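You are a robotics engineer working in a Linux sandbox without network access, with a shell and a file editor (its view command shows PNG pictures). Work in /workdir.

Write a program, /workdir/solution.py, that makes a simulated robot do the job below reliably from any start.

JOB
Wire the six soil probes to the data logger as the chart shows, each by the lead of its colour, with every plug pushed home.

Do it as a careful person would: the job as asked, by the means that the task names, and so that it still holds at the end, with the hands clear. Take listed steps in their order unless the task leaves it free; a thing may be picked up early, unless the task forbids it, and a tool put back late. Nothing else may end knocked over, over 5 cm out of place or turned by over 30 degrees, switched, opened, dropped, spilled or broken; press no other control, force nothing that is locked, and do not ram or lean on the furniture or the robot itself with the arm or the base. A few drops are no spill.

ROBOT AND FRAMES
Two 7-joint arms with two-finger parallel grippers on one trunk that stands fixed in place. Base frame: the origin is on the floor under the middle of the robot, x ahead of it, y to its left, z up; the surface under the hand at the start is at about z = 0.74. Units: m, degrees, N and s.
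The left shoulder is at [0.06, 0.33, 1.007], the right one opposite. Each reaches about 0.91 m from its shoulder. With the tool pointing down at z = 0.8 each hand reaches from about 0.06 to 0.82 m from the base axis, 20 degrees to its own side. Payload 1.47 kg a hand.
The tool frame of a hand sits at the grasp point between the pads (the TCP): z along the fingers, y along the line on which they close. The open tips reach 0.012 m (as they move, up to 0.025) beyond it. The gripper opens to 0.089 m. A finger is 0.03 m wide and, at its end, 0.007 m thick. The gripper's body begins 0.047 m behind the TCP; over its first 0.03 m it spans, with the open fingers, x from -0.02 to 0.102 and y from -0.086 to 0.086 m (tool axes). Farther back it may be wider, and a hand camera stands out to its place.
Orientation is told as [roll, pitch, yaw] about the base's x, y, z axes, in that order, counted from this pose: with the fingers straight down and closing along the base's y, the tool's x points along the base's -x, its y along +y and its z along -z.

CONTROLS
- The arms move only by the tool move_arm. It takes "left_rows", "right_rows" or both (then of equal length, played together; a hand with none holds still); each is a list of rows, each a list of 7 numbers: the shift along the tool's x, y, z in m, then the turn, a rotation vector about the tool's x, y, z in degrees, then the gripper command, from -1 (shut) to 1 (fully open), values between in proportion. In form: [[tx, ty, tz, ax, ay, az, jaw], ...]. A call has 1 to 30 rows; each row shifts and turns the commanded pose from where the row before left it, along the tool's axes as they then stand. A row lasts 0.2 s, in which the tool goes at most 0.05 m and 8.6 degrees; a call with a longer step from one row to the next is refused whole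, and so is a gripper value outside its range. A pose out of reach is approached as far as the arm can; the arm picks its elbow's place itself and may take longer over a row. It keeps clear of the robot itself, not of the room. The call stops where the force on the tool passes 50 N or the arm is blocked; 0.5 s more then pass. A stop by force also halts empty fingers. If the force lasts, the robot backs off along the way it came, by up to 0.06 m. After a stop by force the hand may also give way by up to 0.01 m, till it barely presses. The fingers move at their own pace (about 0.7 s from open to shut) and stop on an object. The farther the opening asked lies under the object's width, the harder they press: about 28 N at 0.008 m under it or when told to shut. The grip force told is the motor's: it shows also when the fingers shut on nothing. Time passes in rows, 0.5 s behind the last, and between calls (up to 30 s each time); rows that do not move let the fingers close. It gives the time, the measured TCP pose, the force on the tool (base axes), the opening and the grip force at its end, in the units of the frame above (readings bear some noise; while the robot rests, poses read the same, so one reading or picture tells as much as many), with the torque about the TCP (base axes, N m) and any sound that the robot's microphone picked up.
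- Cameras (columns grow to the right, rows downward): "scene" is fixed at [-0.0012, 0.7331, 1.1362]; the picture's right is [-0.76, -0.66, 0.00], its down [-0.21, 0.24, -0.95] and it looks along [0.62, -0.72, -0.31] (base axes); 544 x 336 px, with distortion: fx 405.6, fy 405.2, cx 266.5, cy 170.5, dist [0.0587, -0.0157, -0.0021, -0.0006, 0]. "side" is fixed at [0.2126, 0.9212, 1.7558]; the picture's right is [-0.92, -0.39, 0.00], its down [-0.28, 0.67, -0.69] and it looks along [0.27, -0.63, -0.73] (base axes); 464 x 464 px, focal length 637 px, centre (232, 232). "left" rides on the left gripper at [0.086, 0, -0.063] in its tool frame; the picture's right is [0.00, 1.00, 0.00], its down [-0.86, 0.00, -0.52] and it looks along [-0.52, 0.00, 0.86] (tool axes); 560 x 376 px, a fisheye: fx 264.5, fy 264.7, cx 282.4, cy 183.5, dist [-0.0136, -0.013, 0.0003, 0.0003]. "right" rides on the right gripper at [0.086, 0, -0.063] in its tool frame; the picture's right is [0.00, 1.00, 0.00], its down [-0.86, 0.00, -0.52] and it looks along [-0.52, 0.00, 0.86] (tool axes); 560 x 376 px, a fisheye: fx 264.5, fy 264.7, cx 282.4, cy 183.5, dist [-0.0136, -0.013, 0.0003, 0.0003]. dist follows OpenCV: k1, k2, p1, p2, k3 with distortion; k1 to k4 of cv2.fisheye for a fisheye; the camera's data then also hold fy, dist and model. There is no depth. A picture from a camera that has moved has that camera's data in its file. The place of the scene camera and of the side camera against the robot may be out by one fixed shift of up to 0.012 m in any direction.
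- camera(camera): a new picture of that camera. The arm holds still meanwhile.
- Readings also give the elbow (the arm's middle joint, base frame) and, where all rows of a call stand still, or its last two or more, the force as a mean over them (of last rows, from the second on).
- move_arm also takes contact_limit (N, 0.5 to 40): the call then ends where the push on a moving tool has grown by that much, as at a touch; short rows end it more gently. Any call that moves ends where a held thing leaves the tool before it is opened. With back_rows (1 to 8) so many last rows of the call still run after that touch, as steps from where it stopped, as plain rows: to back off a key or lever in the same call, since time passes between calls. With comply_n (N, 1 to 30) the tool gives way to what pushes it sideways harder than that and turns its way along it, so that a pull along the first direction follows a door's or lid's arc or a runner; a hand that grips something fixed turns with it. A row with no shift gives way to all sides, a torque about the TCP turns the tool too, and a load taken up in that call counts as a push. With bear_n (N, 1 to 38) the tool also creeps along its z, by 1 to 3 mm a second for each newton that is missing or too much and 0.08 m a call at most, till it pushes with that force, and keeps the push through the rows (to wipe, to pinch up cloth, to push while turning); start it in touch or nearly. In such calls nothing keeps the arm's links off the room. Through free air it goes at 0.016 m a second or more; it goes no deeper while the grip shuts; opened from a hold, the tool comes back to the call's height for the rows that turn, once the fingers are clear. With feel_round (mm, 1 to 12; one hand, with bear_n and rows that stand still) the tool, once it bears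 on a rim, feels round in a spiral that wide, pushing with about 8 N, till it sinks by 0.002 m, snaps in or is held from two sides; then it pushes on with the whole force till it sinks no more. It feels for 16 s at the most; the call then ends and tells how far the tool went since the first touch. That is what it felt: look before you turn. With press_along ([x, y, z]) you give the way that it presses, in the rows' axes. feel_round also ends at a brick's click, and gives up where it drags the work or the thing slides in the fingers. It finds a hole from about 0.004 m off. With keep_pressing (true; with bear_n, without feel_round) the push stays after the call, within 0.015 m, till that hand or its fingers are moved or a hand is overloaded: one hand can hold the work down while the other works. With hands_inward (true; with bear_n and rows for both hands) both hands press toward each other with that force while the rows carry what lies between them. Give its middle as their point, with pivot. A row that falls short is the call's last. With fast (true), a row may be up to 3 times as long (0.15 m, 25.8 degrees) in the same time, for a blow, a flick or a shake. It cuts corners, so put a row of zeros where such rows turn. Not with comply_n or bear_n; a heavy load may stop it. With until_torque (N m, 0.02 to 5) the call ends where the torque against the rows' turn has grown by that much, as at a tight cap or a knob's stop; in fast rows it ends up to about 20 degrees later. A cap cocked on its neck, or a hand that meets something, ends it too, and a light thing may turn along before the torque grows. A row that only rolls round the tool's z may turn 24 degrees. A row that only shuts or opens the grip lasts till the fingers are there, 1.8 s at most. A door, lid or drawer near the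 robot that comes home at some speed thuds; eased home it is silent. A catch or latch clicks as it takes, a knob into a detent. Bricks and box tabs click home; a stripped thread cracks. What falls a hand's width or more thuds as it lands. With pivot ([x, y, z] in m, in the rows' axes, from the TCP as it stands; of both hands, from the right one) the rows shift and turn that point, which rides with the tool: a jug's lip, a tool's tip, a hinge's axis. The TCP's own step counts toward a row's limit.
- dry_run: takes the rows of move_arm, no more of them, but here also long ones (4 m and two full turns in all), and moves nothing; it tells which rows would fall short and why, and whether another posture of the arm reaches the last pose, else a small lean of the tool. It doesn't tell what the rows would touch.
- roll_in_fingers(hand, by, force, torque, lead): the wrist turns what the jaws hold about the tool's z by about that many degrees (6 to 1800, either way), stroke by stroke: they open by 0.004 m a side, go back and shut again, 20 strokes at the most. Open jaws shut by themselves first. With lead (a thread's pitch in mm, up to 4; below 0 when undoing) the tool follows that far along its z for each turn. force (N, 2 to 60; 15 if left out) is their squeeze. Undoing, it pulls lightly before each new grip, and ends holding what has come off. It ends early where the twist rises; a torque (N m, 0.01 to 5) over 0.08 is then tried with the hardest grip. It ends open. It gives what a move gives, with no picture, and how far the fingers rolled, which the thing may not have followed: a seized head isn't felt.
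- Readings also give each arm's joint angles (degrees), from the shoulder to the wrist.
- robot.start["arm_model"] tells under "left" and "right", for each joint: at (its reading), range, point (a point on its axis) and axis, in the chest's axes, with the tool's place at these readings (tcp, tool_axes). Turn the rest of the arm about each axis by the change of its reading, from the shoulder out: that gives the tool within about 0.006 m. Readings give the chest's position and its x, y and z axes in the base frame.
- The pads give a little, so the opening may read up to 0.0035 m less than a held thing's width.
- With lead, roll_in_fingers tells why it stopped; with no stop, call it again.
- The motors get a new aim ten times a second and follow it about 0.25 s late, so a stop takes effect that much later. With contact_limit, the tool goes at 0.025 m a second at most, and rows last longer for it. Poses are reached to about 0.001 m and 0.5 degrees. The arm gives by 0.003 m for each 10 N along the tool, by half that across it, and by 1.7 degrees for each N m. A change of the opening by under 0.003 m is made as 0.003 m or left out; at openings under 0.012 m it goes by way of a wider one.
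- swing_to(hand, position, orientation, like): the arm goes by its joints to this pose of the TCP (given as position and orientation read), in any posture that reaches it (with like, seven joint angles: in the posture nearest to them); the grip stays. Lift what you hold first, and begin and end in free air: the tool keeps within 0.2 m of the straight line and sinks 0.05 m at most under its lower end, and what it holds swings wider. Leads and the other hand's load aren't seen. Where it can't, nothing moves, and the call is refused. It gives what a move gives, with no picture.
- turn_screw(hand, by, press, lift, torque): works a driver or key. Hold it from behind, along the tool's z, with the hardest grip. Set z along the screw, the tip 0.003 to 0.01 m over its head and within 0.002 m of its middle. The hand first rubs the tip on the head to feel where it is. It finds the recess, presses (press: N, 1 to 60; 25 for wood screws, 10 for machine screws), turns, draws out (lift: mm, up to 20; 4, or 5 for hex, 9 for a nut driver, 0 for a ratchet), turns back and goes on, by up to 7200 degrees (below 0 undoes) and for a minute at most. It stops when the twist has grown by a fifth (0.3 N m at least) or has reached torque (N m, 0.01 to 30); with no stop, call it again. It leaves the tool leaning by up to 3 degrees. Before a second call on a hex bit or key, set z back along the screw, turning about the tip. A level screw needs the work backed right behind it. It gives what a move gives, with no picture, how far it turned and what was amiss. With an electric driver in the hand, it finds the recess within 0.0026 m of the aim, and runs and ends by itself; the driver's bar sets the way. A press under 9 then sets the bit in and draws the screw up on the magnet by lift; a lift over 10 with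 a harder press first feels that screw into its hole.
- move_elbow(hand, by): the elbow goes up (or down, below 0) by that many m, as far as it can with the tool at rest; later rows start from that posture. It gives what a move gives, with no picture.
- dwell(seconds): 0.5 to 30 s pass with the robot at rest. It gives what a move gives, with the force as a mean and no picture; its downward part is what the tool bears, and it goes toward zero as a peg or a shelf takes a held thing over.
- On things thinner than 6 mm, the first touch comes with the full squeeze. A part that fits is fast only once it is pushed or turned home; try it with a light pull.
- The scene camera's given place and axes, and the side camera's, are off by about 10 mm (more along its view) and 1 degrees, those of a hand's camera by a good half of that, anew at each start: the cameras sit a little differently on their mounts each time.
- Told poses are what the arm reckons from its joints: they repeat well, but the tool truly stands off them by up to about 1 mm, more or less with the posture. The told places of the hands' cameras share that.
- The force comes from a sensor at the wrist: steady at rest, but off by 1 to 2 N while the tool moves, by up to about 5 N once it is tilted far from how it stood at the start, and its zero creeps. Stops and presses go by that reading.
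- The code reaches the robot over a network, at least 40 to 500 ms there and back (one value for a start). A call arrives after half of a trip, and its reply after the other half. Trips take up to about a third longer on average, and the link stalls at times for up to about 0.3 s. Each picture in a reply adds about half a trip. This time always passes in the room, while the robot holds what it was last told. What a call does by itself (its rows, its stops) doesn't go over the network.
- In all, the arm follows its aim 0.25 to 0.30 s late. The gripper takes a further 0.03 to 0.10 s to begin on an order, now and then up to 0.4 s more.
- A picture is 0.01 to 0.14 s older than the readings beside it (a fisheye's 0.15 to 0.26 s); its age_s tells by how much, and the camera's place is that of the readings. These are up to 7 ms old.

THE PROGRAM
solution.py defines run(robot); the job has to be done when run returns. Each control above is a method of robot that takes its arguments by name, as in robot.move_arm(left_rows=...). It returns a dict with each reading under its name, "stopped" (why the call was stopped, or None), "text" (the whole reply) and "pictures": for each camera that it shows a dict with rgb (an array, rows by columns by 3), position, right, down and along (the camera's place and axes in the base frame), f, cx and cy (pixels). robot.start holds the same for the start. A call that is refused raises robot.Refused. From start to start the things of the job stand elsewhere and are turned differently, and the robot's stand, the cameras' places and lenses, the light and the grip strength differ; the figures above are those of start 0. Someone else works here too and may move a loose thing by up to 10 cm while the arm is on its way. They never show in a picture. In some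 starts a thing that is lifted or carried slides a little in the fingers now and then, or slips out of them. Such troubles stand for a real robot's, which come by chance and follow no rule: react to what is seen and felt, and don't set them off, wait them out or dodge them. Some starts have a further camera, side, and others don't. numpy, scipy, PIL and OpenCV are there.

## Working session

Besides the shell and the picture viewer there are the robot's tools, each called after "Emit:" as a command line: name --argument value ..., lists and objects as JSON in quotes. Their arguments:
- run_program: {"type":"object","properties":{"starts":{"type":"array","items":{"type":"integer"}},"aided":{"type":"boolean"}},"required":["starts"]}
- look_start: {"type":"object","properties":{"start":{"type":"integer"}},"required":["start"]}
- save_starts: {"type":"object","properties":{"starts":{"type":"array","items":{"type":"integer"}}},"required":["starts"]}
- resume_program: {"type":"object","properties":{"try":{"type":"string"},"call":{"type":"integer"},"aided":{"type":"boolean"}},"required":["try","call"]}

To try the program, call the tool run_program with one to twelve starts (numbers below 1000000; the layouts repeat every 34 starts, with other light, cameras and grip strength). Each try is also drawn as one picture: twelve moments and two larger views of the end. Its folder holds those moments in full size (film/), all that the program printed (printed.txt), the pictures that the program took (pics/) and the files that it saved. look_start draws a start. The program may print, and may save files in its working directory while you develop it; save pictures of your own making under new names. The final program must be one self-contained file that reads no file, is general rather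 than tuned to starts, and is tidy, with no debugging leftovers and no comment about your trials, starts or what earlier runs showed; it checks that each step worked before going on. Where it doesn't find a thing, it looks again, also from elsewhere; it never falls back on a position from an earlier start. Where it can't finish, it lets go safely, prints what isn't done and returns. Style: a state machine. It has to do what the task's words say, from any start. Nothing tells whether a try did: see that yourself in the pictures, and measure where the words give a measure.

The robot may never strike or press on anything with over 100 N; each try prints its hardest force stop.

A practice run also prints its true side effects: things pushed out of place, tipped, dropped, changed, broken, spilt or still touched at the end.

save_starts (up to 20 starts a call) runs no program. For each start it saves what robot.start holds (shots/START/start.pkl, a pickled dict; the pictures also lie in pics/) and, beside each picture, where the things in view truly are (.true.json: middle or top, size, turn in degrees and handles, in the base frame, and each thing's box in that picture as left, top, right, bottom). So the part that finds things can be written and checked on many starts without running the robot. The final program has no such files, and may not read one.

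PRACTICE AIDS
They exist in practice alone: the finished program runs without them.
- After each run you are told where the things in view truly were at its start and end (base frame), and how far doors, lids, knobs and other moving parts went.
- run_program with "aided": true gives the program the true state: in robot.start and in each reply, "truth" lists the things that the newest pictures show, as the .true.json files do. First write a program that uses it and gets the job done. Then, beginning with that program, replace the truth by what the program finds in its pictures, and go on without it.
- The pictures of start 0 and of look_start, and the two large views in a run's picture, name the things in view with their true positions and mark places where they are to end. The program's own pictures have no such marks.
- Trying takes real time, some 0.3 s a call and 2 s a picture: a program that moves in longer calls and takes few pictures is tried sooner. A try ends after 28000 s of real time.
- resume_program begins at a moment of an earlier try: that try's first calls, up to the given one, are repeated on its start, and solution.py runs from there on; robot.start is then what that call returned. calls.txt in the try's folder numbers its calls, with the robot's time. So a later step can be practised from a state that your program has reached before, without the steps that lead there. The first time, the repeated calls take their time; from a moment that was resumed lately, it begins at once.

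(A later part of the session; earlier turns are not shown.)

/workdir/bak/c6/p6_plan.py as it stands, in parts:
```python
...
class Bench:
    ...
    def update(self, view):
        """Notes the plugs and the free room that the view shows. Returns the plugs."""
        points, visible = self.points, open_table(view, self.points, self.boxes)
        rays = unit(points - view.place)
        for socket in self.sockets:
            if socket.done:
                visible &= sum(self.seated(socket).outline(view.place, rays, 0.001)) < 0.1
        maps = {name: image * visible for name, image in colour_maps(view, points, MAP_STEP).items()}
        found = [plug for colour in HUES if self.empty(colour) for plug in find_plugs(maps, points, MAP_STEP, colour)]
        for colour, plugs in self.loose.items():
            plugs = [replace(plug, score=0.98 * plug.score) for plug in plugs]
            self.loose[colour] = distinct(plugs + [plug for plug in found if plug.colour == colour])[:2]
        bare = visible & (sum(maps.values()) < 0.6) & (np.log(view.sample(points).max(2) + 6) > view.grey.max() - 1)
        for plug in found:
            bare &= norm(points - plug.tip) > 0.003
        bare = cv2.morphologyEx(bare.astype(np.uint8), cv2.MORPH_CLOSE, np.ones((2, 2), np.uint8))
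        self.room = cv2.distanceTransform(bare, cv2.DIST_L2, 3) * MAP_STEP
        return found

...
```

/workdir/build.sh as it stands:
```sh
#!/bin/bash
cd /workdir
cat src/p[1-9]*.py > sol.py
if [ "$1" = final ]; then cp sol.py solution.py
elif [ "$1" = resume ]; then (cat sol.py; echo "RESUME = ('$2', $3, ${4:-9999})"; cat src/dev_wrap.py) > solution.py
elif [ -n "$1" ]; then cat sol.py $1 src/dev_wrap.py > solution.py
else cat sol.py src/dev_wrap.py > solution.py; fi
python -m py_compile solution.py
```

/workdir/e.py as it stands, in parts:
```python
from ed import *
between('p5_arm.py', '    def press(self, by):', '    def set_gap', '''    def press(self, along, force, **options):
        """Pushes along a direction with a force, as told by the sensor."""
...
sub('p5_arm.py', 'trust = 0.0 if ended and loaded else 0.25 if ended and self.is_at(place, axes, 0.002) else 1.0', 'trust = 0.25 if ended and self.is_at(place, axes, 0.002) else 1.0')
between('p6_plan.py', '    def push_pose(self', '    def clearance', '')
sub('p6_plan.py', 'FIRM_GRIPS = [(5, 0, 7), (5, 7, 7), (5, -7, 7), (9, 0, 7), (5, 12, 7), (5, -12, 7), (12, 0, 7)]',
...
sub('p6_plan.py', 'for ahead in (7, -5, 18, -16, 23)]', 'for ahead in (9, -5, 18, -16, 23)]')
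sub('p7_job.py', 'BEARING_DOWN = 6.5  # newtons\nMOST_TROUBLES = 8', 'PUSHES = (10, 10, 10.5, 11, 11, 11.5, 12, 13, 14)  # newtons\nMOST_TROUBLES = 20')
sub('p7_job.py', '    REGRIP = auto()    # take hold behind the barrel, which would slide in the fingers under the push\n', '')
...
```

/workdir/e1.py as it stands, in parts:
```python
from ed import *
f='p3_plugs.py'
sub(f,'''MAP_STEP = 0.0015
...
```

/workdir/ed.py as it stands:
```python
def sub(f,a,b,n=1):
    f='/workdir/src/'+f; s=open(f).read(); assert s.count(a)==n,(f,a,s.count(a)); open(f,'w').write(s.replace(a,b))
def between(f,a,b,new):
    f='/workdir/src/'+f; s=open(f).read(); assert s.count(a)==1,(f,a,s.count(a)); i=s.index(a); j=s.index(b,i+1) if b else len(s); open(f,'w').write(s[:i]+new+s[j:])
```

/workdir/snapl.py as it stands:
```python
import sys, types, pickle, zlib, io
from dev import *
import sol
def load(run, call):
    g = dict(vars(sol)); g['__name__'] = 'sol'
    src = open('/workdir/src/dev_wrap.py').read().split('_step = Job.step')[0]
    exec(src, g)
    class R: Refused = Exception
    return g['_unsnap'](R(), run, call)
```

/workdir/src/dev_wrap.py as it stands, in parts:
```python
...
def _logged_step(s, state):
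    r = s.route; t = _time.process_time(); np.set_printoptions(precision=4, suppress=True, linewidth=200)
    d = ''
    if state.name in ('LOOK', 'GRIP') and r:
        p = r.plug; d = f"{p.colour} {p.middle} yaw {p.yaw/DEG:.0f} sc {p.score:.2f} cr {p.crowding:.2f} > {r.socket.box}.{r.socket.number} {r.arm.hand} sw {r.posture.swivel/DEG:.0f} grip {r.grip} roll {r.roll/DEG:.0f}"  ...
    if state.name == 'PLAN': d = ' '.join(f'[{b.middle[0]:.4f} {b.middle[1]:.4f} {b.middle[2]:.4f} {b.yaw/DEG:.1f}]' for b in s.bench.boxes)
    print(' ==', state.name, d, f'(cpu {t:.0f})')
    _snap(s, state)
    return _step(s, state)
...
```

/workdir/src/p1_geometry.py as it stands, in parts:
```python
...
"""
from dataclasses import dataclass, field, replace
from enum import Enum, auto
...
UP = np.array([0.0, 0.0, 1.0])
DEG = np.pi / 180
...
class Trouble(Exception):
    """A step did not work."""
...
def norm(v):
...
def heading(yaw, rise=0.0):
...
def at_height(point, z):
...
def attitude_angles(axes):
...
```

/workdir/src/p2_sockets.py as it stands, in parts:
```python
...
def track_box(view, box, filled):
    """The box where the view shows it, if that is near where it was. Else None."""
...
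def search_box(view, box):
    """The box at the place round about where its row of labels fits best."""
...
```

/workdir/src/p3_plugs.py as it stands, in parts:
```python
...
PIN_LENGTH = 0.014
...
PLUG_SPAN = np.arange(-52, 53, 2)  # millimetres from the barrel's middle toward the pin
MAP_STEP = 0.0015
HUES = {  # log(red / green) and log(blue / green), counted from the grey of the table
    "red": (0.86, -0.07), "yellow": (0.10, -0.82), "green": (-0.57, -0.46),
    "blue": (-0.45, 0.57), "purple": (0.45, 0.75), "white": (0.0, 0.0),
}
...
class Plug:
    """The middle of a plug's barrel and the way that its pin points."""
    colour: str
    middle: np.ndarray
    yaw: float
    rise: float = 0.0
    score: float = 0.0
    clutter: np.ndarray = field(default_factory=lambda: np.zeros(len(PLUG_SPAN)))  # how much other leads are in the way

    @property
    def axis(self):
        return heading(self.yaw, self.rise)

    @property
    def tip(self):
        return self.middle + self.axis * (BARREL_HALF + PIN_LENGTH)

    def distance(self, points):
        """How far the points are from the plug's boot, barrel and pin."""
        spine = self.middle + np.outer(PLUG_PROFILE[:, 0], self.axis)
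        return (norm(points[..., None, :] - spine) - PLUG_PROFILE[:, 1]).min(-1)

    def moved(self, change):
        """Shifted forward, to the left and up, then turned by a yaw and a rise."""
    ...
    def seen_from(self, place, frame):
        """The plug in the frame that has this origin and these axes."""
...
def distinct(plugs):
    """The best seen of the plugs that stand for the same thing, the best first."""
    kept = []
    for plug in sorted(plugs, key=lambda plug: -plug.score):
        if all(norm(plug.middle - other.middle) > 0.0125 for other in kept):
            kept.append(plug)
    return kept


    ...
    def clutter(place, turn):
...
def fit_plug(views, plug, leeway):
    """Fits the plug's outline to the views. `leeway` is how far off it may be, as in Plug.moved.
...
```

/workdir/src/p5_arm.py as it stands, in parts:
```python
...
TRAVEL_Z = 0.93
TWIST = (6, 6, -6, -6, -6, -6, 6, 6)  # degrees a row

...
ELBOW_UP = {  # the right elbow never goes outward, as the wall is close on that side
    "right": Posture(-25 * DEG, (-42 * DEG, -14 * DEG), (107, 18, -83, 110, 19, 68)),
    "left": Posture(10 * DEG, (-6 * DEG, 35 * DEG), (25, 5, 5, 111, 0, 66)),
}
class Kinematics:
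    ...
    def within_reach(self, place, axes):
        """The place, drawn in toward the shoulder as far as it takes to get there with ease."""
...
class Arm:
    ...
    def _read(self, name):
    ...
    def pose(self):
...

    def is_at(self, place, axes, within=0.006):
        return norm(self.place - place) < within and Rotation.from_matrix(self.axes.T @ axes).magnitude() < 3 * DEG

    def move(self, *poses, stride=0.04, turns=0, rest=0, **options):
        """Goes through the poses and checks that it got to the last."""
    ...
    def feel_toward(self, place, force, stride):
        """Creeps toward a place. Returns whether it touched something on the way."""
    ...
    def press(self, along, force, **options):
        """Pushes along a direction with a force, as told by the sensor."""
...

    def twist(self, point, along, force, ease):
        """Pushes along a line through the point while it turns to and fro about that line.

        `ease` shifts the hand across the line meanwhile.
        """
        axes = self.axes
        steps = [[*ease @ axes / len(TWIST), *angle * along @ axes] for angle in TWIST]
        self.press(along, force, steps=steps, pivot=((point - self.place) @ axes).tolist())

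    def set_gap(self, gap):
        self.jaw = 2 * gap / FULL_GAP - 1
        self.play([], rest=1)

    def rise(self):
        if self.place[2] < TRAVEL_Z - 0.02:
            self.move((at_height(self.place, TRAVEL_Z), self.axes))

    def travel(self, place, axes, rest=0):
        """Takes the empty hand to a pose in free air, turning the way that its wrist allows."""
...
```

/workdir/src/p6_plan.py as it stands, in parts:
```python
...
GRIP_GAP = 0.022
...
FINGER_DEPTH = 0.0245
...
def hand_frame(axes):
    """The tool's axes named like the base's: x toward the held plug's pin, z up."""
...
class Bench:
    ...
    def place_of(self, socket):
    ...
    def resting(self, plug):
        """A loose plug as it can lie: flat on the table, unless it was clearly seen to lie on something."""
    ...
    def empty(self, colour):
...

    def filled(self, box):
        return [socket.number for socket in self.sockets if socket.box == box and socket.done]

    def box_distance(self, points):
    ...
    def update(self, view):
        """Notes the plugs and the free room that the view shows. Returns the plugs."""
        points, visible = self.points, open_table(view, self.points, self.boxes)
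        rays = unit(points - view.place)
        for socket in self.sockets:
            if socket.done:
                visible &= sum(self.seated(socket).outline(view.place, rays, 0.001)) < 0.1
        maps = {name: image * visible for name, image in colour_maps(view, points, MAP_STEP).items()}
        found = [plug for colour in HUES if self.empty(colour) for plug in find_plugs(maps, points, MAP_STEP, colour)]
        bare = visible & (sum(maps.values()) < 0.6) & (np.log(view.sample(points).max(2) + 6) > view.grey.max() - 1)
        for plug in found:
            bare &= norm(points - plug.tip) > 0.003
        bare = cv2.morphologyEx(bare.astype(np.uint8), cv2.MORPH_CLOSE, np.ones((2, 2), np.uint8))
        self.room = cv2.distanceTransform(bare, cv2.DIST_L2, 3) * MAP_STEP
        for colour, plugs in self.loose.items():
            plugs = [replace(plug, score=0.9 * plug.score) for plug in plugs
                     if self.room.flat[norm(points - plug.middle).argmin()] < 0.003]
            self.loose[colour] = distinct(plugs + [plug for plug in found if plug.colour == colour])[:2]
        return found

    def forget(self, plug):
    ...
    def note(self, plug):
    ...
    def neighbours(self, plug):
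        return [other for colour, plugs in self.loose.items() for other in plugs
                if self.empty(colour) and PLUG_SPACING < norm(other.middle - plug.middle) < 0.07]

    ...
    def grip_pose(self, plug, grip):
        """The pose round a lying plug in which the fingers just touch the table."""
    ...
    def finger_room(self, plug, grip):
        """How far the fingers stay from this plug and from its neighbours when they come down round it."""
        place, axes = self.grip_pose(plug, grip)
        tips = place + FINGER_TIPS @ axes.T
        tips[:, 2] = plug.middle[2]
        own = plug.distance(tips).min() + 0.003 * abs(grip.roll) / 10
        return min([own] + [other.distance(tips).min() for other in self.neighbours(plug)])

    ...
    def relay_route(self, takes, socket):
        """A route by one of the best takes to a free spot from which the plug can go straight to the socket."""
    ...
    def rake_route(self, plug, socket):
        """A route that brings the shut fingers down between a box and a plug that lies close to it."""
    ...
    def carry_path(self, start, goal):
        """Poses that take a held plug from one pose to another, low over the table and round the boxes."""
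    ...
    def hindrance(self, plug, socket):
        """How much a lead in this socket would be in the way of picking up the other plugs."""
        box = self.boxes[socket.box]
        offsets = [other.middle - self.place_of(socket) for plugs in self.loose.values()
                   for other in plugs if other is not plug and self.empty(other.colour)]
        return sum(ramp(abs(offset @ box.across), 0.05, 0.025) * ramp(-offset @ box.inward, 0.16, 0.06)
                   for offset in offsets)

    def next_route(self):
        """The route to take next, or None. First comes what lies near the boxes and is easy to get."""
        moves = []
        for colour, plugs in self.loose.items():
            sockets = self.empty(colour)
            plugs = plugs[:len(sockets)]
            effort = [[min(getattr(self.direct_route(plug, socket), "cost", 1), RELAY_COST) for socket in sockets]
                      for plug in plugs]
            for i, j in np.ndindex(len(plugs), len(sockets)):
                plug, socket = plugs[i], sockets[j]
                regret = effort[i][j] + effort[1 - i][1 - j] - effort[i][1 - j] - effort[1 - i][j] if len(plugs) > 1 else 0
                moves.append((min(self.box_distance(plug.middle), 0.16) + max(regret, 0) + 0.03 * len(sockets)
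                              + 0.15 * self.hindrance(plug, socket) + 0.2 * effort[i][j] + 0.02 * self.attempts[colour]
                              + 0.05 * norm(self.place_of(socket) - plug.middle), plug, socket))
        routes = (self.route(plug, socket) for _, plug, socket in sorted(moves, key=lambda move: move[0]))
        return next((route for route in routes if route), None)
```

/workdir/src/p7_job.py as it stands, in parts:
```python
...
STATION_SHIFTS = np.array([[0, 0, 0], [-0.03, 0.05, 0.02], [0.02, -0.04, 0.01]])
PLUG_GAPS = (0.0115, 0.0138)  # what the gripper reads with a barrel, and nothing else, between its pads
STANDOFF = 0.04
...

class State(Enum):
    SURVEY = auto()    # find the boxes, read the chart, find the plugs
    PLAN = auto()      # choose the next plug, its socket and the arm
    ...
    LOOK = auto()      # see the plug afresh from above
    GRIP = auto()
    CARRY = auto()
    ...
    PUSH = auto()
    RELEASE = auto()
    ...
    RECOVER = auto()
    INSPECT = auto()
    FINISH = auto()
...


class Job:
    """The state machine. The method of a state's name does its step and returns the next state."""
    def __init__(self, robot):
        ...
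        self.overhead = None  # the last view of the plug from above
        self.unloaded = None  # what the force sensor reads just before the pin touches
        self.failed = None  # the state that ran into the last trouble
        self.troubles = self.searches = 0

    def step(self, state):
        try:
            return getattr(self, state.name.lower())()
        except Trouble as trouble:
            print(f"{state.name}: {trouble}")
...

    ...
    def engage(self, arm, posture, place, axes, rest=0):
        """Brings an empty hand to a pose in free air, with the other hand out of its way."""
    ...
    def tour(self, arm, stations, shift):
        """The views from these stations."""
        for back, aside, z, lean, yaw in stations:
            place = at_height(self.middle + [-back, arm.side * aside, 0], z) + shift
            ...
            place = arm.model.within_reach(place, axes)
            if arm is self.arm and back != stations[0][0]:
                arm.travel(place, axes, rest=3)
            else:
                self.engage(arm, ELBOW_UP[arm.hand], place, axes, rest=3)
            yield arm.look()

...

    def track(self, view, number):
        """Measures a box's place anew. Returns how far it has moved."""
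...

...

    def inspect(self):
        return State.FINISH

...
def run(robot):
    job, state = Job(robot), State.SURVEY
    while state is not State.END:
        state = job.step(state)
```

```bash
cd /workdir && cat > e2.py <<'E'
from ed import *
sub('p1_geometry.py','from dataclasses','from collections import Counter\nfrom dataclasses')
sub('p3_plugs.py','> 0.0125 for other','> PLUG_SPACING for other')
sub('p3_plugs.py','MAP_STEP = 0.0015\n','PLUG_SPACING = 0.011  # two plugs can\'t lie closer than this\nMAP_STEP = 0.0015\n')
f='p6_plan.py'
sub(f,'score=0.9 * plug.score','score=0.98 * plug.score')
sub(f,'''        return [other for colour, plugs in self.loose.items() for other in plugs
                if self.empty(colour) and PLUG_SPACING < norm(other.middle - plug.middle) < 0.07]''','''        return [other for colour in HUES for other in self.wanted(colour)
                if PLUG_SPACING < norm(other.middle - plug.middle) < 0.06]''')
sub(f,'''    def filled(self, box):''','''    def wanted(self, colour):
        """The best seen loose plugs of a colour, as many as it has empty sockets."""
        return self.loose[colour][:len(self.empty(colour))]

    def filled(self, box):''')
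sub(f,'''        tips[:, 2] = plug.middle[2]
        own = plug.distance(tips).min() + 0.003 * abs(grip.roll) / 10
        return min([own] + [other.distance(tips).min() for other in self.neighbours(plug)])''','''        tips += np.outer(plug.middle[2] - tips[:, 2], axes[:, 2] / axes[2, 2])
        return min(other.distance(tips).min() for other in [plug, *self.neighbours(plug)])''')
sub(f,'''        offsets = [other.middle - self.place_of(socket) for plugs in self.loose.values()
                   for other in plugs if other is not plug and self.empty(other.colour)]''','''        offsets = [other.middle - self.place_of(socket) for colour in HUES
                   for other in self.wanted(colour) if other is not plug]''')
sub(f,'''        for colour, plugs in self.loose.items():
            sockets = self.empty(colour)
            plugs = plugs[:len(sockets)]
''','''        for colour in HUES:
            plugs, sockets = self.wanted(colour), self.empty(colour)
''')
f='p5_arm.py'
sub(f,'TWIST = (6, 6, -6, -6, -6, -6, 6, 6)  # degrees a row','TWIST_SWING = 12  # degrees to either side\nTWIST = np.array([1, 1, -1, -1, -1, -1, 1, 1]) * TWIST_SWING / 2')
sub(f,'''    @property
    def gap(self):''','''    @property
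    def torque(self):
        return self._read("wrist_torque")

    @property
    def gap(self):''')
between(f,'    def twist(','    def set_gap(','''    def twist(self, point, along, force, shift=np.zeros(3), turn=np.zeros(3)):
        """Pushes along a line through the point while it turns to and fro about that line.

        Meanwhile the point also makes the shift and the turn, which is in degrees.
        """
        axes = self.axes
        steps = [[*shift / len(TWIST) @ axes, *(angle * along + turn / len(TWIST)) @ axes] for angle in TWIST]
        self.press(along, force, steps=steps, pivot=((point - self.place) @ axes).tolist())

''')
sub(f,'self.move((at_height(self.place, TRAVEL_Z), self.axes))','self.move((self.model.within_reach(at_height(self.place, TRAVEL_Z), self.axes), self.axes))')
f='p7_job.py'
between(f,'PLUG_GAPS = (','class State(','''BARREL_GAPS = (0.0115, 0.0138)  # what the gripper reads with a barrel, and nothing else, between its pads
EMPTY_GAP = 0.0015
STANDOFF = 0.02
RIDGE_DEPTH = 0.009  # up to here a pin slides in freely
MOST_TROUBLES, MOST_STEPS = 30, 500


''')
between(f,'    GRIP = auto()','    INSPECT = auto()','''    RAKE = auto()      # draw it away from a box
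    GRIP = auto()
    PUT_DOWN = auto()  # lay it where it can be gripped better
    CARRY = auto()
    AIM = auto()       # measure the socket's place
    FEEL = auto()      # find the hole with the pin
    PUSH = auto()
    REGRIP = auto()    # take the plug anew where it sticks in its socket
    RELEASE = auto()
    RECOVER = auto()
''')
sub(f,'''        self.unloaded = None  # what the force sensor reads just before the pin touches
''','''        self.unloaded = None  # the force and the torque that the sensor reads just before the pin touches
''')
sub(f,'self.troubles = self.searches = 0','self.troubles = self.searches = self.regrips = 0')
sub(f,'for back, aside, z, lean, yaw in stations:','for number, (back, aside, z, lean, yaw) in enumerate(stations):')
sub(f,'''            if arm is self.arm and back != stations[0][0]:
                arm.travel(place, axes, rest=3)
            else:
                self.engage(arm, ELBOW_UP[arm.hand], place, axes, rest=3)
''','''            if number == 0:
                self.engage(arm, ELBOW_UP[arm.hand], place, axes, rest=3)
            else:
                arm.travel(place, axes, rest=3)
''')
between(f,'    def track(self, view, number):','    def inspect(self):','''    def track(self, number):
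        """Measures a box's place anew. Returns how far it has moved."""
        arm, box, filled = self.arm, self.bench.boxes[number], self.bench.filled(number)
        for step in (np.zeros(3), 0.025 * (UP - box.inward + box.across), 0.025 * (UP - box.inward - 2 * box.across)):
            if step.any():
                arm.shift(step, rest=3, contact_limit=6)
            view = arm.look()
            found = track_box(view, box, filled) or track_box(view, search_box(view, box), filled)
            if found:
                self.bench.boxes[number] = found
                return norm(found.sockets - box.sockets).max()
        raise Trouble(f"the sockets of a {box.kind} are not in sight")

    # ------------------------------------------------------------ on the table

    def plan(self):
        if all(socket.done for socket in self.bench.sockets):
            return State.INSPECT
        self.route = self.bench.next_route()
        if self.route is None:
            return State.SEARCH
        self.bench.attempts[self.route.plug.colour] += 1
        return State.LOOK

    def look(self):
        bench, route = self.bench, self.route
        place, axes = route.pose
        place = route.arm.model.within_reach(at_height(place, TRAVEL_Z), axes)
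        self.engage(route.arm, route.posture, place, axes, rest=3)
        bench.stance = route.arm, route.posture
        if abs(self.arm.gap - GRIP_GAP) > 0.002:
            self.arm.set_gap(GRIP_GAP)
        self.overhead = self.arm.look()
        bench.forget(route.plug)
        plug = min((plug for plug in bench.update(self.overhead) if plug.colour == route.plug.colour),
                   key=lambda plug: norm(plug.middle - route.plug.middle) - 0.02 * plug.score, default=None)
        if plug is None or norm(plug.middle - route.plug.middle) > 0.025:
            return State.PLAN
        plug, *_ = plugs = [fit_plug([self.overhead], seen, np.array([0.01, 0.01, 0.0005, 0.3, 0.02]))
                            for seen in [plug, *bench.neighbours(plug)]]
        for fitted in plugs:
            if fitted.score > 0.5:
                bench.note(bench.resting(fitted))
        self.route = bench.route(bench.resting(plug), route.socket)
        if self.route is None:
            return State.PLAN
        if bench.stance != (self.route.arm, self.route.posture) or not self.arm.is_near(self.route.pose[1]):
            return State.LOOK
        return State.GRIP if self.route.grip else State.RAKE

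    def rake(self):
        arm, (place, axes) = self.arm, self.route.pose
        arm.move((place + 0.1 * UP, axes))
        arm.set_gap(0)
        arm.move((place + 0.018 * UP, axes), contact_limit=4)
        arm.feel_toward(place + 0.0015 * UP, 3, 0.0015)
        arm.feel_toward(arm.aim[0] + self.route.stroke, 8, 0.004)
        arm.rise()
        arm.set_gap(GRIP_GAP)
        self.bench.missed_places.append(place + FINGER_DEPTH * axes[:, 2])
        self.bench.forget(self.route.plug)
        self.bench.note(replace(self.route.plug, middle=self.route.plug.middle + 0.8 * self.route.stroke))
        return State.PLAN

    def grip(self):
        bench, route, arm = self.bench, self.route, self.arm
        place, axes = route.pose
        arm.move((place - 0.1 * axes[:, 2], axes))
        arm.move((place - 0.04 * axes[:, 2], axes), rest=2, contact_limit=6)
        plug = fit_plug([self.overhead, arm.look()], route.plug, np.array([0.005, 0.005, 0.001, 0.2, 0.05]))
        if plug.score < 0.4 or norm(plug.middle - route.plug.middle) > 0.006:
            raise Trouble(f"the {plug.colour} plug is not where it was")
        plug = bench.resting(plug)
        place, axes = bench.grip_pose(plug, route.grip)
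        if not self.close_on(place, axes) or (route.spot is None and arm.gap < BARREL_GAPS[0]):
            bench.missed_places.append(place + FINGER_DEPTH * axes[:, 2])
            raise Trouble(f"the fingers don't get the {plug.colour} plug alone")
        bench.forget(plug)
        held = plug.seen_from(arm.place, hand_frame(arm.axes))
        self.held = replace(held, middle=held.middle * [1, 0, 1], yaw=0.0)
        self.first_sight = self.see_held(arm.look())
        if plug.clutter[(PLUG_SPAN > -route.grip.ahead) & (PLUG_SPAN < 28)].max(initial=0) > 0.5:
            arm.shift(0.002 * UP - 0.035 * heading(plug.yaw), contact_limit=6)
        return State.CARRY if route.spot is None else State.PUT_DOWN

    def close_on(self, place, axes):
        """Feels down to the table round a plug and shuts the fingers. Returns whether they hold one thing."""
        arm, back = self.arm, -axes[:, 2]
        arm.move((place + 0.018 * back, axes), contact_limit=6)
        if not arm.feel_toward(place + 0.006 * back, 4, 0.002):
            arm.feel_toward(place - 0.003 * back, 4, 0.0008)
        arm.shift(0.0007 * UP)
        if arm.place[2] - place[2] > 0.006:
            return False
        arm.set_gap(0)
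        if arm.gap > BARREL_GAPS[1]:  # a lead that lies beside the plug may be caught too
            arm.set_gap(GRIP_GAP)
            arm.move((place + 0.0045 * UP, axes))
            arm.set_gap(0)
        return EMPTY_GAP < arm.gap < BARREL_GAPS[1]

    def see_held(self, view):
        """The plug as the view shows it between the fingers, in the hand's frame."""
        place, frame = self.arm.place, hand_frame(self.arm.axes)
        expected = self.held.seen_from(-place @ frame, frame.T)
        return fit_plug([view], expected, np.array([0.005, 0.001, 0.001, 0.03, 0.1])).seen_from(place, frame)

    def check_hold(self):
        if self.arm.gap < EMPTY_GAP:
            raise Trouble(f"the {self.held.colour} plug has slipped out of the fingers")

    def put_down(self):
        bench, arm, spot = self.bench, self.arm, self.route.spot
        place, axes = bench.grip_pose(spot, replace(self.route.grip, aside=0))
        arm.move(*bench.carry_path(arm.pose, (place + 0.015 * UP, axes)), contact_limit=6)
        self.check_hold()
        arm.feel_toward(place + 0.001 * UP, 3, 0.001)
        arm.set_gap(GRIP_GAP)
        self.held = None
        bench.note(spot)
        self.route = bench.route(spot, self.route.socket)
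        return State.LOOK if self.route else State.PLAN

    # ------------------------------------------------------------ into the socket

    def socket_pose(self, depth):
        return self.bench.socket_pose(self.route.socket, self.held, self.route.roll, depth)

    def pin(self):
        """The tip of the held plug."""
        return self.arm.place + hand_frame(self.arm.axes) @ self.held.tip

    def depth(self):
        """How deep the pin is in its socket, if the plug still sits in the fingers as it was gripped."""
        return (self.pin() - self.bench.place_of(self.route.socket)) @ self.bench.boxes[self.route.socket.box].inward

    def carry(self):
        place, axes = self.socket_pose(-STANDOFF)
        self.arm.move(*self.bench.carry_path(self.arm.pose, (place + 0.055 * UP, axes)), rest=3, contact_limit=6)
        self.check_hold()
        return State.AIM

    def aim(self):
        return State.CARRY if self.track(self.route.socket.box) > 0.012 else State.FEEL

    def feel(self):
        arm, inward = self.arm, self.bench.boxes[self.route.socket.box].inward
        before = self.socket_pose(-0.004)
        arm.move(self.socket_pose(-STANDOFF), before, rest=2, contact_limit=6)
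        self.check_hold()
        self.unloaded, self.regrips = (arm.force, arm.torque), 0
        for width in (3, 6):
            arm.press(inward, 5, rest=3, feel_round=width)
            print("  depth", self.depth(), (arm.place - before[0]) @ np.cross(inward, UP), (arm.place - before[0])[2])
            if self.depth() > RIDGE_DEPTH - 0.0025:
                return State.PUSH
            arm.move(before)
        self.bench.missed_sockets.append((self.route.socket, *self.bench.stance))
        raise Trouble(f"the {self.held.colour} plug doesn't find its socket")

    def push(self):
        """Pushes till the plug snaps home. Twisted to and fro, it goes in with less force than would shift the box.

        The farther a socket lies from its box's middle, the less force it takes to turn the box away.
        """
        bench, arm, socket = self.bench, self.arm, self.route.socket
        box = bench.boxes[socket.box]
        most = 16.5 - 50 * norm(bench.place_of(socket) - box.middle)
        arm.heard = ""
        for force in np.minimum(max(10, most - 3) + 0.75 * np.arange(8), most):
            mouth = self.pin() - self.depth() * box.inward
            load = arm.force - self.unloaded[0]
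            moment = arm.torque - self.unloaded[1] - np.cross(mouth - arm.place, load)
            shift, turn = (part - (part @ box.inward) * box.inward for part in ((load - 1.5 * UP) / 3500, 8 * moment))
            arm.twist(mouth, box.inward, force - self.unloaded[0] @ box.inward,
                      np.clip(shift, -0.001, 0.001), np.clip(turn, -0.6, 0.6))
            print("  push", force, self.depth() * 1000, arm.force - self.unloaded[0], moment)
            if "snap" in arm.heard:
                return State.RELEASE
            if self.depth() > PIN_LENGTH + 0.001:
                break
        return State.REGRIP

    def regrip(self):
        """A plug that is slow to go in creeps back in the fingers, till they would touch the box."""
        bench, arm, socket = self.bench, self.arm, self.route.socket
        self.regrips += 1
        if self.regrips > 2:
            bench.missed_sockets.append((socket, *bench.stance))
            raise Trouble(f"the {socket.colour} plug doesn't go home")
        arm.set_gap(GRIP_GAP)
        self.draw_back()
        print("  moved", self.track(socket.box))
        place, axes = self.socket_pose(RIDGE_DEPTH + 0.001)
        arm.move((place + 0.03 * UP, axes), (place, axes), rest=2, contact_limit=4)
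        self.unloaded = arm.force, arm.torque
        arm.set_gap(0)
        self.check_hold()
        return State.PUSH

    def draw_back(self):
        """Takes the open fingers off a plug in a socket, to where the camera sees the box."""
        arm, inward = self.arm, self.bench.boxes[self.route.socket.box].inward
        arm.aim = arm.pose
        arm.move((arm.place - 0.003 * inward, arm.axes), (arm.place + 0.045 * UP - 0.025 * inward, arm.axes), rest=2)

    def release(self):
        socket = self.route.socket
        self.held, socket.done, self.searches = None, True, 0
        self.bench.attempts[socket.colour] = 0
        self.arm.set_gap(GRIP_GAP)
        self.draw_back()
        self.track(socket.box)
        return State.PLAN

    # ------------------------------------------------------------ setbacks and the end

    def recover(self):
        """Lays down what the hand still holds, and looks at the table again."""
        bench, arm, route = self.bench, self.arm, self.route
        arm.aim = arm.pose
        if self.held and arm.jaw == -1 and arm.gap > EMPTY_GAP:
            if self.failed in (State.FEEL, State.REGRIP):
                self.withdraw()
            if self.failed not in (State.PUT_DOWN, State.RECOVER):
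                plug = Plug(route.plug.colour, at_height(arm.place, route.plug.middle[2]), attitude_angles(arm.axes)[0])
                relay = bench.relay_route([replace(route, plug=plug, pose=arm.pose)], route.socket)
                self.route = replace(route, spot=relay.spot if relay else route.plug)
                return State.PUT_DOWN
            arm.feel_toward(at_height(arm.place, bench.table_z + FINGER_DEPTH), 4, 0.003)
        if abs(arm.gap - GRIP_GAP) > 0.002:
            arm.set_gap(GRIP_GAP)
        if self.held:
            self.held, self.searches = None, 0
        arm.rise()
        if bench is None:
            return State.SURVEY
        bench.update(arm.look())
        return State.PLAN

    def withdraw(self):
        """Draws the held plug out of its socket, with the twist that lets it go lightly."""
        arm, inward = self.arm, self.bench.boxes[self.route.socket.box].inward
        for force in (4, 5, 6, 7, 8):
            if self.depth() > 0:
                arm.twist(self.pin(), -inward, force + self.unloaded[0] @ inward)
        arm.move(self.socket_pose(min(self.depth(), -2 * STANDOFF)), contact_limit=8)

''')
sub(f,'''    job, state = Job(robot), State.SURVEY
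    while state is not State.END:
        state = job.step(state)''','''    job, state = Job(robot), State.SURVEY
    while state is not State.END:
        state = job.step(state)''')
sub(f,'''        try:
            return getattr(self, state.name.lower())()''','''        self.steps += 1
        if self.steps > MOST_STEPS and state is State.PLAN:
            return State.FINISH
        try:
            return getattr(self, state.name.lower())()''')
sub(f,'self.troubles = self.searches = self.regrips = 0','self.steps = self.troubles = self.searches = self.regrips = 0')
sub('p5_arm.py','''    def is_at(self, place, axes, within=0.006):
        return norm(self.place - place) < within and Rotation.from_matrix(self.axes.T @ axes).magnitude() < 3 * DEG
''','''    def angle_to(self, axes):
        return Rotation.from_matrix(self.axes.T @ axes).magnitude()

    def is_at(self, place, axes, within=0.006):
        return norm(self.place - place) < within and self.angle_to(axes) < 3 * DEG
''')
sub(f,'not self.arm.is_near(self.route.pose[1])','self.arm.angle_to(self.route.pose[1]) > 35 * DEG')
sub('dev_wrap.py',"('LOOK', 'GRIP') and r","('LOOK', 'GRIP', 'RAKE') and r")
sub('dev_wrap.py',"cr {p.crowding:.2f} >","c {r.cost:.2f} >")
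sub('dev_wrap.py',"grip {r.grip} roll","grip {r.grip and tuple(vars(r.grip).values())} roll")
E
python e2.py && ./build.sh && sed -n '/def step/,/def engage/p' src/p7_job.py
```

```text
    def step(self, state):
        self.steps += 1
        if self.steps > MOST_STEPS and state is State.PLAN:
            return State.FINISH
        try:
            return getattr(self, state.name.lower())()
        except Trouble as trouble:
            print(f"{state.name}: {trouble}")
            self.troubles, self.failed = self.troubles + 1, state
            if state is State.FINISH:
                return State.END
            return State.RECOVER if self.troubles < MOST_TROUBLES else State.FINISH

    # ------------------------------------------------------------ looking about

    def engage(self, arm, posture, place, axes, rest=0):
```

```bash
cd /workdir && cat > e3.py <<'E'
from ed import *
f='p7_job.py'
between(f,'    def step(self, state):','    # ------------------------------------------------------------ looking about','''    def step(self, state):
        self.steps += 1
        left = min(MOST_STEPS - self.steps, MOST_TROUBLES - self.troubles)
        if left < (0 if self.held is None else -10):
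            state = State.FINISH
        try:
            return getattr(self, state.name.lower())()
        except Trouble as trouble:
            print(f"{state.name}: {trouble}")
            self.troubles, self.failed = self.troubles + 1, state
            return State.END if state is State.FINISH else State.RECOVER

''')
sub(f,'= 30, 500','= 30, 400')
E
python e3.py && ./build.sh && cat > t23.py <<'E'
from snapl import *
def conv(job):
    b=job.bench; b.attempts=Counter(); b.missed_places=[]; b.missed_sockets=[]
    for ps in b.loose.values():
        for p in ps: p.clutter=np.zeros(len(PLUG_SPAN))
def d(r):
    if r is None: return None
    p=r.plug; return f"{p.colour} {p.middle[:2]} c {r.cost:.3f} > {r.socket.box}.{r.socket.number} {r.arm.hand} {r.posture.swivel/DEG:.0f} {r.grip and tuple(vars(r.grip).values())} roll {r.roll/DEG:.0f}"+(f" spot {r.spot.middle[:2]} {r.spot.yaw/DEG:.0f}" if r.spot else '')+(f' rake {r.pose[0]}' if r.stroke is not None else '')
for run,call,col in (('055_start29',40,'purple'),('055_start0',134,'white'),('055_start0',393,'red'),('055_start25',40,'white'),('055_start36',40,'purple')):
    job,st=load(run,call); conv(job); b=job.bench; t=time.time(); b.update(job.overhead); t1=time.time()
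    print(run,call,d(b.next_route()),f'{t1-t:.1f} {time.time()-t1:.1f}s')
    for p in b.wanted(col):
        t=time.time(); print('   ',d(b.route(p,b.empty(col)[0])),f'{time.time()-t:.1f}s', '|', d(b.rake_route(p,b.empty(col)[0])))
E
python t23.py
```

```text
055_start29 40 purple [0.5464 0.0581] c 0.250 > 2.2 right -25 None roll 0 rake [0.5488 0.0581 0.7632] 1.3 2.0s
    purple [0.5464 0.0581] c 0.250 > 2.2 right -25 None roll 0 rake [0.5488 0.0581 0.7632] 0.1s | purple [0.5464 0.0581] c 0.250 > 2.2 right -25 None roll 0 rake [0.5488 0.0581 0.7632]
    purple [0.5074 0.0581] c 0.060 > 2.2 right -60 (7, 0, 9, 0) roll 7 0.2s | None
055_start0 134 green [0.5635 0.1282] c 0.079 > 1.3 left -60 (12, 0, 9, 0) roll -14 1.2 3.0s
    white [ 0.514  -0.0128] c 0.244 > 2.1 right -60 (7, 0, 9, 4) roll 14 1.1s | None
    white [ 0.5335 -0.0038] c 0.232 > 2.1 left -60 (0, 0, -32, 0) roll 0 spot [0.5125 0.0622] 90 1.1s | None
055_start0 393 red [0.4345 0.2212] c 0.207 > 1.1 left -60 (0, 0, 32, 0) roll 0 spot [0.5125 0.2782] -100 1.2 1.4s
    red [0.4345 0.2212] c 0.207 > 1.1 left -60 (0, 0, 32, 0) roll 0 spot [0.5125 0.2782] -100 0.6s | None
055_start25 40 green [0.5974 0.1298] c 0.202 > 0.2 right -25 (0, 12, -5, 0) roll 0 spot [0.5584 0.0668] -90 1.0 3.2s
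    white [0.5644 0.0008] c 0.041 > 2.1 right -60 (7, 0, 9, 0) roll 0 0.2s | None
    white [0.6034 0.0023] c 0.190 > 2.1 right -25 (0, -20, 9, 0) roll 0 spot [0.5584 0.0668] 90 0.5s | white [0.6034 0.0023] c 0.250 > 2.1 right -25 None roll 0 rake [0.6118 0.0021 0.763 ]
055_start36 40 purple [ 0.5662 -0.0549] c 0.196 > 2.2 right -25 (0, -20, 9, 0) roll 0 spot [0.5272 0.0186] 90 1.1 2.6s
    purple [ 0.5287 -0.0534] c 0.027 > 2.2 right -60 (7, 0, 9, 0) roll 0 0.1s | None
    purple [ 0.5662 -0.0549] c 0.196 > 2.2 right -25 (0, -20, 9, 0) roll 0 spot [0.5272 0.0186] 90 0.3s | purple [ 0.5662 -0.0549] c 0.250 > 2.2 right -25 None roll 0 rake [ 0.5746 -0.0554  0.7632]
```

```bash
cd /workdir && python - <<'E'
from ed import *
sub('p6_plan.py','min(self.box_distance(plug.middle), 0.16) + max','np.clip(self.box_distance(plug.middle), 0.07, 0.16) + max')
E
./build.sh
```

```text
(no output)
```

Emit:
run_program --starts '[0,25,29,36]'

```text
start 0: the program ran to its end; ended at 1065 s after 387 calls; force stops 0; side effects: none; picture: runs/059_start0/film.png
truly, at the start (base frame, m): probe lead middle [0.404, 0.375, 0.74]; probe plug middle [0.433, 0.2, 0.746], turned -166.0 degrees; probe plug middle [0.465, 0.25, 0.747], turned -176.0 degrees; probe lead middle [0.588, 0.433, 0.742]; probe plug middle [0.529, 0.284, 0.746], turned 105.0 degrees; probe plug middle [0.566, 0.274, 0.746], turned 48.0 degrees; probe lead middle [0.492, 0.281, 0.744]; probe plug middle [0.523, 0.131, 0.746], turned 22.0 degrees; probe plug middle [0.563, 0.129, 0.746], turned 23.0 degrees; probe lead middle [0.423, -0.098, 0.742]; probe plug middle [0.425, 0.063, 0.746], turned 0.0 degrees; probe plug middle [0.463, 0.058, 0.746], turned 165.0 degrees; probe lead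 middle [0.551, -0.173, 0.743]; probe plug middle [0.515, -0.012, 0.746], turned 10.0 degrees; probe plug middle [0.538, -0.018, 0.746], turned 9.0 degrees; probe lead middle [0.58, -0.108, 0.746]
truly, at the end (base frame, m): probe lead middle [0.536, 0.3, 0.762]; probe plug middle [0.688, 0.165, 0.785], turned -92.0 degrees; probe plug middle [0.638, 0.435, 0.785], turned -71.0 degrees; probe lead middle [0.544, 0.299, 0.758]; probe plug middle [0.663, 0.369, 0.785], turned 113.0 degrees; probe plug middle [0.687, 0.21, 0.785], turned 111.0 degrees; probe lead middle [0.562, 0.188, 0.758]; probe plug middle [0.688, 0.304, 0.785], turned 112.0 degrees; probe plug middle [0.686, 0.075, 0.785], turned 90.0 degrees; probe lead middle [0.561, 0.006, 0.762]; probe plug middle [0.673, -0.1, 0.785], turned -98.0 degrees; probe plug middle [0.687, 0.12, 0.785], turned 65.0 degrees; probe lead middle [0.56, -0.136, 0.758]; probe plug middle [0.662, -0.169, 0.785], turned 82.0 degrees; probe plug middle [0.684, -0.016, 0.785], turned -82.0 degrees; probe lead middle [0.562, -0.101, 0.763]
GRIP: the fingers don't get the yellow plug alone
 0 not done 388 calls 1028 s

start 25: the program ran to its end; ended at 3787 s after 1408 calls; force stops 0; side effects: none; picture: runs/059_start25/film.png
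truly, at the start (base frame, m): probe lead middle [0.442, 0.325, 0.743]; probe plug middle [0.404, 0.168, 0.746], turned 170.0 degrees; probe plug middle [0.441, 0.166, 0.746], turned -179.0 degrees; probe lead middle [0.45, 0.186, 0.742]; probe plug middle [0.441, 0.026, 0.746], turned 106.0 degrees; probe plug middle [0.479, 0.028, 0.746], turned 39.0 degrees; probe lead middle [0.565, 0.286, 0.742]; probe plug middle [0.56, 0.127, 0.746], turned 170.0 degrees; probe plug middle [0.598, 0.127, 0.746], turned 10.0 degrees; probe lead middle [0.435, -0.29, 0.743]; probe plug middle [0.389, -0.132, 0.746], turned -171.0 degrees; probe plug middle [0.431, -0.133, 0.746], turned 7.0 degrees; probe lead middle [0.585, -0.154, 0.744]; probe plug middle [0.565, 0.003, 0.746], turned 4.0 degrees; probe plug middle [0.603, 0.004, 0.746], turned 178.0 degrees; probe lead middle [0.543, -0.245, 0.742]
truly, at the end (base frame, m): probe lead middle [0.544, 0.17, 0.766]; probe plug middle [0.583, 0.335, 0.785], turned -95.0 degrees; probe plug middle [0.735, 0.083, 0.785], turned -91.0 degrees; probe lead middle [0.418, 0.183, 0.743]; probe plug middle [0.389, 0.02, 0.747], turned -177.0 degrees; probe plug middle [0.479, 0.029, 0.747], turned 6.0 degrees; probe lead middle [0.551, 0.049, 0.76]; probe plug middle [0.602, 0.196, 0.785], turned 100.0 degrees; probe plug middle [0.735, -0.007, 0.785], turned 92.0 degrees; probe lead middle [0.594, -0.039, 0.751]; probe plug middle [0.627, -0.079, 0.747], turned 77.0 degrees; probe plug middle [0.735, 0.038, 0.785], turned 90.0 degrees; probe lead middle [0.594, -0.197, 0.745]; probe plug middle [0.689, -0.103, 0.747], turned -87.0 degrees; probe plug middle [0.704, -0.083, 0.747], turned -86.0 degrees; probe lead middle [0.624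, -0.192, 0.754]
plug alone
REGRIP: the green plug doesn't go home
GRIP: the fingers don't get the white plug alone
REGRIP: the blue plug doesn't go home
REGRIP: the red plug doesn't go home
REGRIP: the red plug doesn't go home
REGRIP: the red plug doesn't go home
REGRIP: the blue plug doesn't go home
REGRIP: the blue plug doesn't go home
REGRIP: the blue plug doesn't go home
REGRIP: the blue plug doesn't go home
 5 not done 1409 calls 3643 s

start 29: the program ran to its end; ended at 3600 s after 1024 calls; force stops 0; side effects: none; picture: runs/059_start29/film.png
truly, at the start (base frame, m): probe lead middle [0.387, 0.315, 0.744]; probe plug middle [0.321, 0.168, 0.746], turned 4.0 degrees; probe plug middle [0.361, 0.156, 0.746], turned 19.0 degrees; probe lead middle [0.466, 0.474, 0.743]; probe plug middle [0.433, 0.317, 0.747], turned -45.0 degrees; probe plug middle [0.471, 0.314, 0.746], turned 132.0 degrees; probe lead middle [0.38, 0.313, 0.744]; probe plug middle [0.433, 0.164, 0.746], turned -158.0 degrees; probe plug middle [0.469, 0.177, 0.746], turned -158.0 degrees; probe lead middle [0.377, -0.094, 0.743]; probe plug middle [0.337, 0.068, 0.746], turned -172.0 degrees; probe plug middle [0.375, 0.06, 0.746], turned 6.0 degrees; probe lead middle [0.446, -0.118, 0.742]; probe plug middle [0.419, 0.041, 0.746], turned 127.0 degrees; probe plug middle [0.456, 0.043, 0.746], turned 25.0 degrees; probe lead middle [0.52, -0.099, 0.742]
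truly, at the end (base frame, m): probe lead middle [0.608, 0.405, 0.785]; probe plug middle [0.755, 0.508, 0.785], turned -143.0 degrees; probe plug middle [0.566, 0.223, 0.785], turned -91.0 degrees; probe lead middle [0.531, 0.422, 0.759]; probe plug middle [0.703, 0.462, 0.785], turned -150.0 degrees; probe plug middle [0.569, 0.268, 0.785], turned 92.0 degrees; probe lead middle [0.496, 0.335, 0.758]; probe plug middle [0.565, 0.133, 0.785], turned -104.0 degrees; probe plug middle [0.645, 0.423, 0.785], turned -152.0 degrees; probe lead middle [0.422, 0.072, 0.759]; probe plug middle [0.566, 0.178, 0.785], turned 82.0 degrees; probe plug middle [0.574, -0.04, 0.785], turned -72.0 degrees; probe lead middle [0.409, -0.031, 0.756]; probe plug middle [0.563, 0.042, 0.784], turned -57.0 degrees; probe plug middle [0.562, -0.109, 0.785], turned -55.0 degrees; probe lead middle [0.514, -0.077, 0.757]
ckets of a planter are not in sight
AIM: the sockets of a planter are not in sight
AIM: the sockets of a planter are not in sight
AIM: the sockets of a planter are not in sight
AIM: the sockets of a planter are not in sight
REGRIP: the red plug doesn't go home
RECOVER: the left arm was stopped on its way
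GRIP: the fingers don't get the white plug alone
FEEL: the white plug doesn't find its socket
 1 not done 1025 calls 4389 s

start 36: the program ran to its end; ended at 3067 s after 1170 calls; force stops 0; side effects: none; picture: runs/059_start36/film.png
truly, at the start (base frame, m): probe lead middle [0.486, 0.359, 0.744]; probe plug middle [0.382, 0.238, 0.746], turned 153.0 degrees; probe plug middle [0.417, 0.213, 0.747], turned 171.0 degrees; probe lead middle [0.459, 0.228, 0.742]; probe plug middle [0.431, 0.065, 0.746], turned 30.0 degrees; probe plug middle [0.469, 0.072, 0.746], turned 18.0 degrees; probe lead middle [0.551, 0.283, 0.745]; probe plug middle [0.547, 0.123, 0.746], turned -1.0 degrees; probe plug middle [0.58, 0.128, 0.746], turned 7.0 degrees; probe lead middle [0.357, -0.219, 0.742]; probe plug middle [0.375, -0.059, 0.746], turned -13.0 degrees; probe plug middle [0.412, -0.068, 0.746], turned -13.0 degrees; probe lead middle [0.481, -0.295, 0.742]; probe plug middle [0.482, -0.134, 0.746], turned 3.0 degrees; probe plug middle [0.52, -0.139, 0.746], turned 150.0 degrees; probe lead middle [0.554, -0.21, 0.742]
truly, at the end (base frame, m): probe lead middle [0.579, 0.237, 0.767]; probe plug middle [0.617, 0.394, 0.785], turned -93.0 degrees; probe plug middle [0.72, 0.131, 0.785], turned 86.0 degrees; probe lead middle [0.549, 0.219, 0.762]; probe plug middle [0.722, 0.177, 0.784], turned 87.0 degrees; probe plug middle [0.618, 0.324, 0.785], turned 91.0 degrees; probe lead middle [0.558, 0.19, 0.763]; probe plug middle [0.619, 0.255, 0.785], turned 87.0 degrees; probe plug middle [0.704, 0.043, 0.785], turned 80.0 degrees; probe lead middle [0.568, -0.004, 0.76]; probe plug middle [0.683, -0.135, 0.784], turned -99.0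 degrees; probe plug middle [0.712, 0.087, 0.785], turned -97.0 degrees; probe lead middle [0.535, -0.114, 0.749]; probe plug middle [0.563, -0.141, 0.747], turned 53.0 degrees; probe plug middle [0.68, -0.045, 0.784], turned -79.0 degrees; probe lead middle [0.551, -0.117, 0.757]
 short of its goal
RECOVER: the right arm fell short of its goal
RECOVER: the right arm fell short of its goal
REGRIP: the red plug doesn't go home
REGRIP: the red plug doesn't go home
REGRIP: the red plug doesn't go home
REGRIP: the red plug doesn't go home
GRIP: the fingers don't get the white plug alone
GRIP: the fingers don't get the white plug alone
FEEL: the right arm was stopped on its way
 5 not done 1171 calls 3080 s
```

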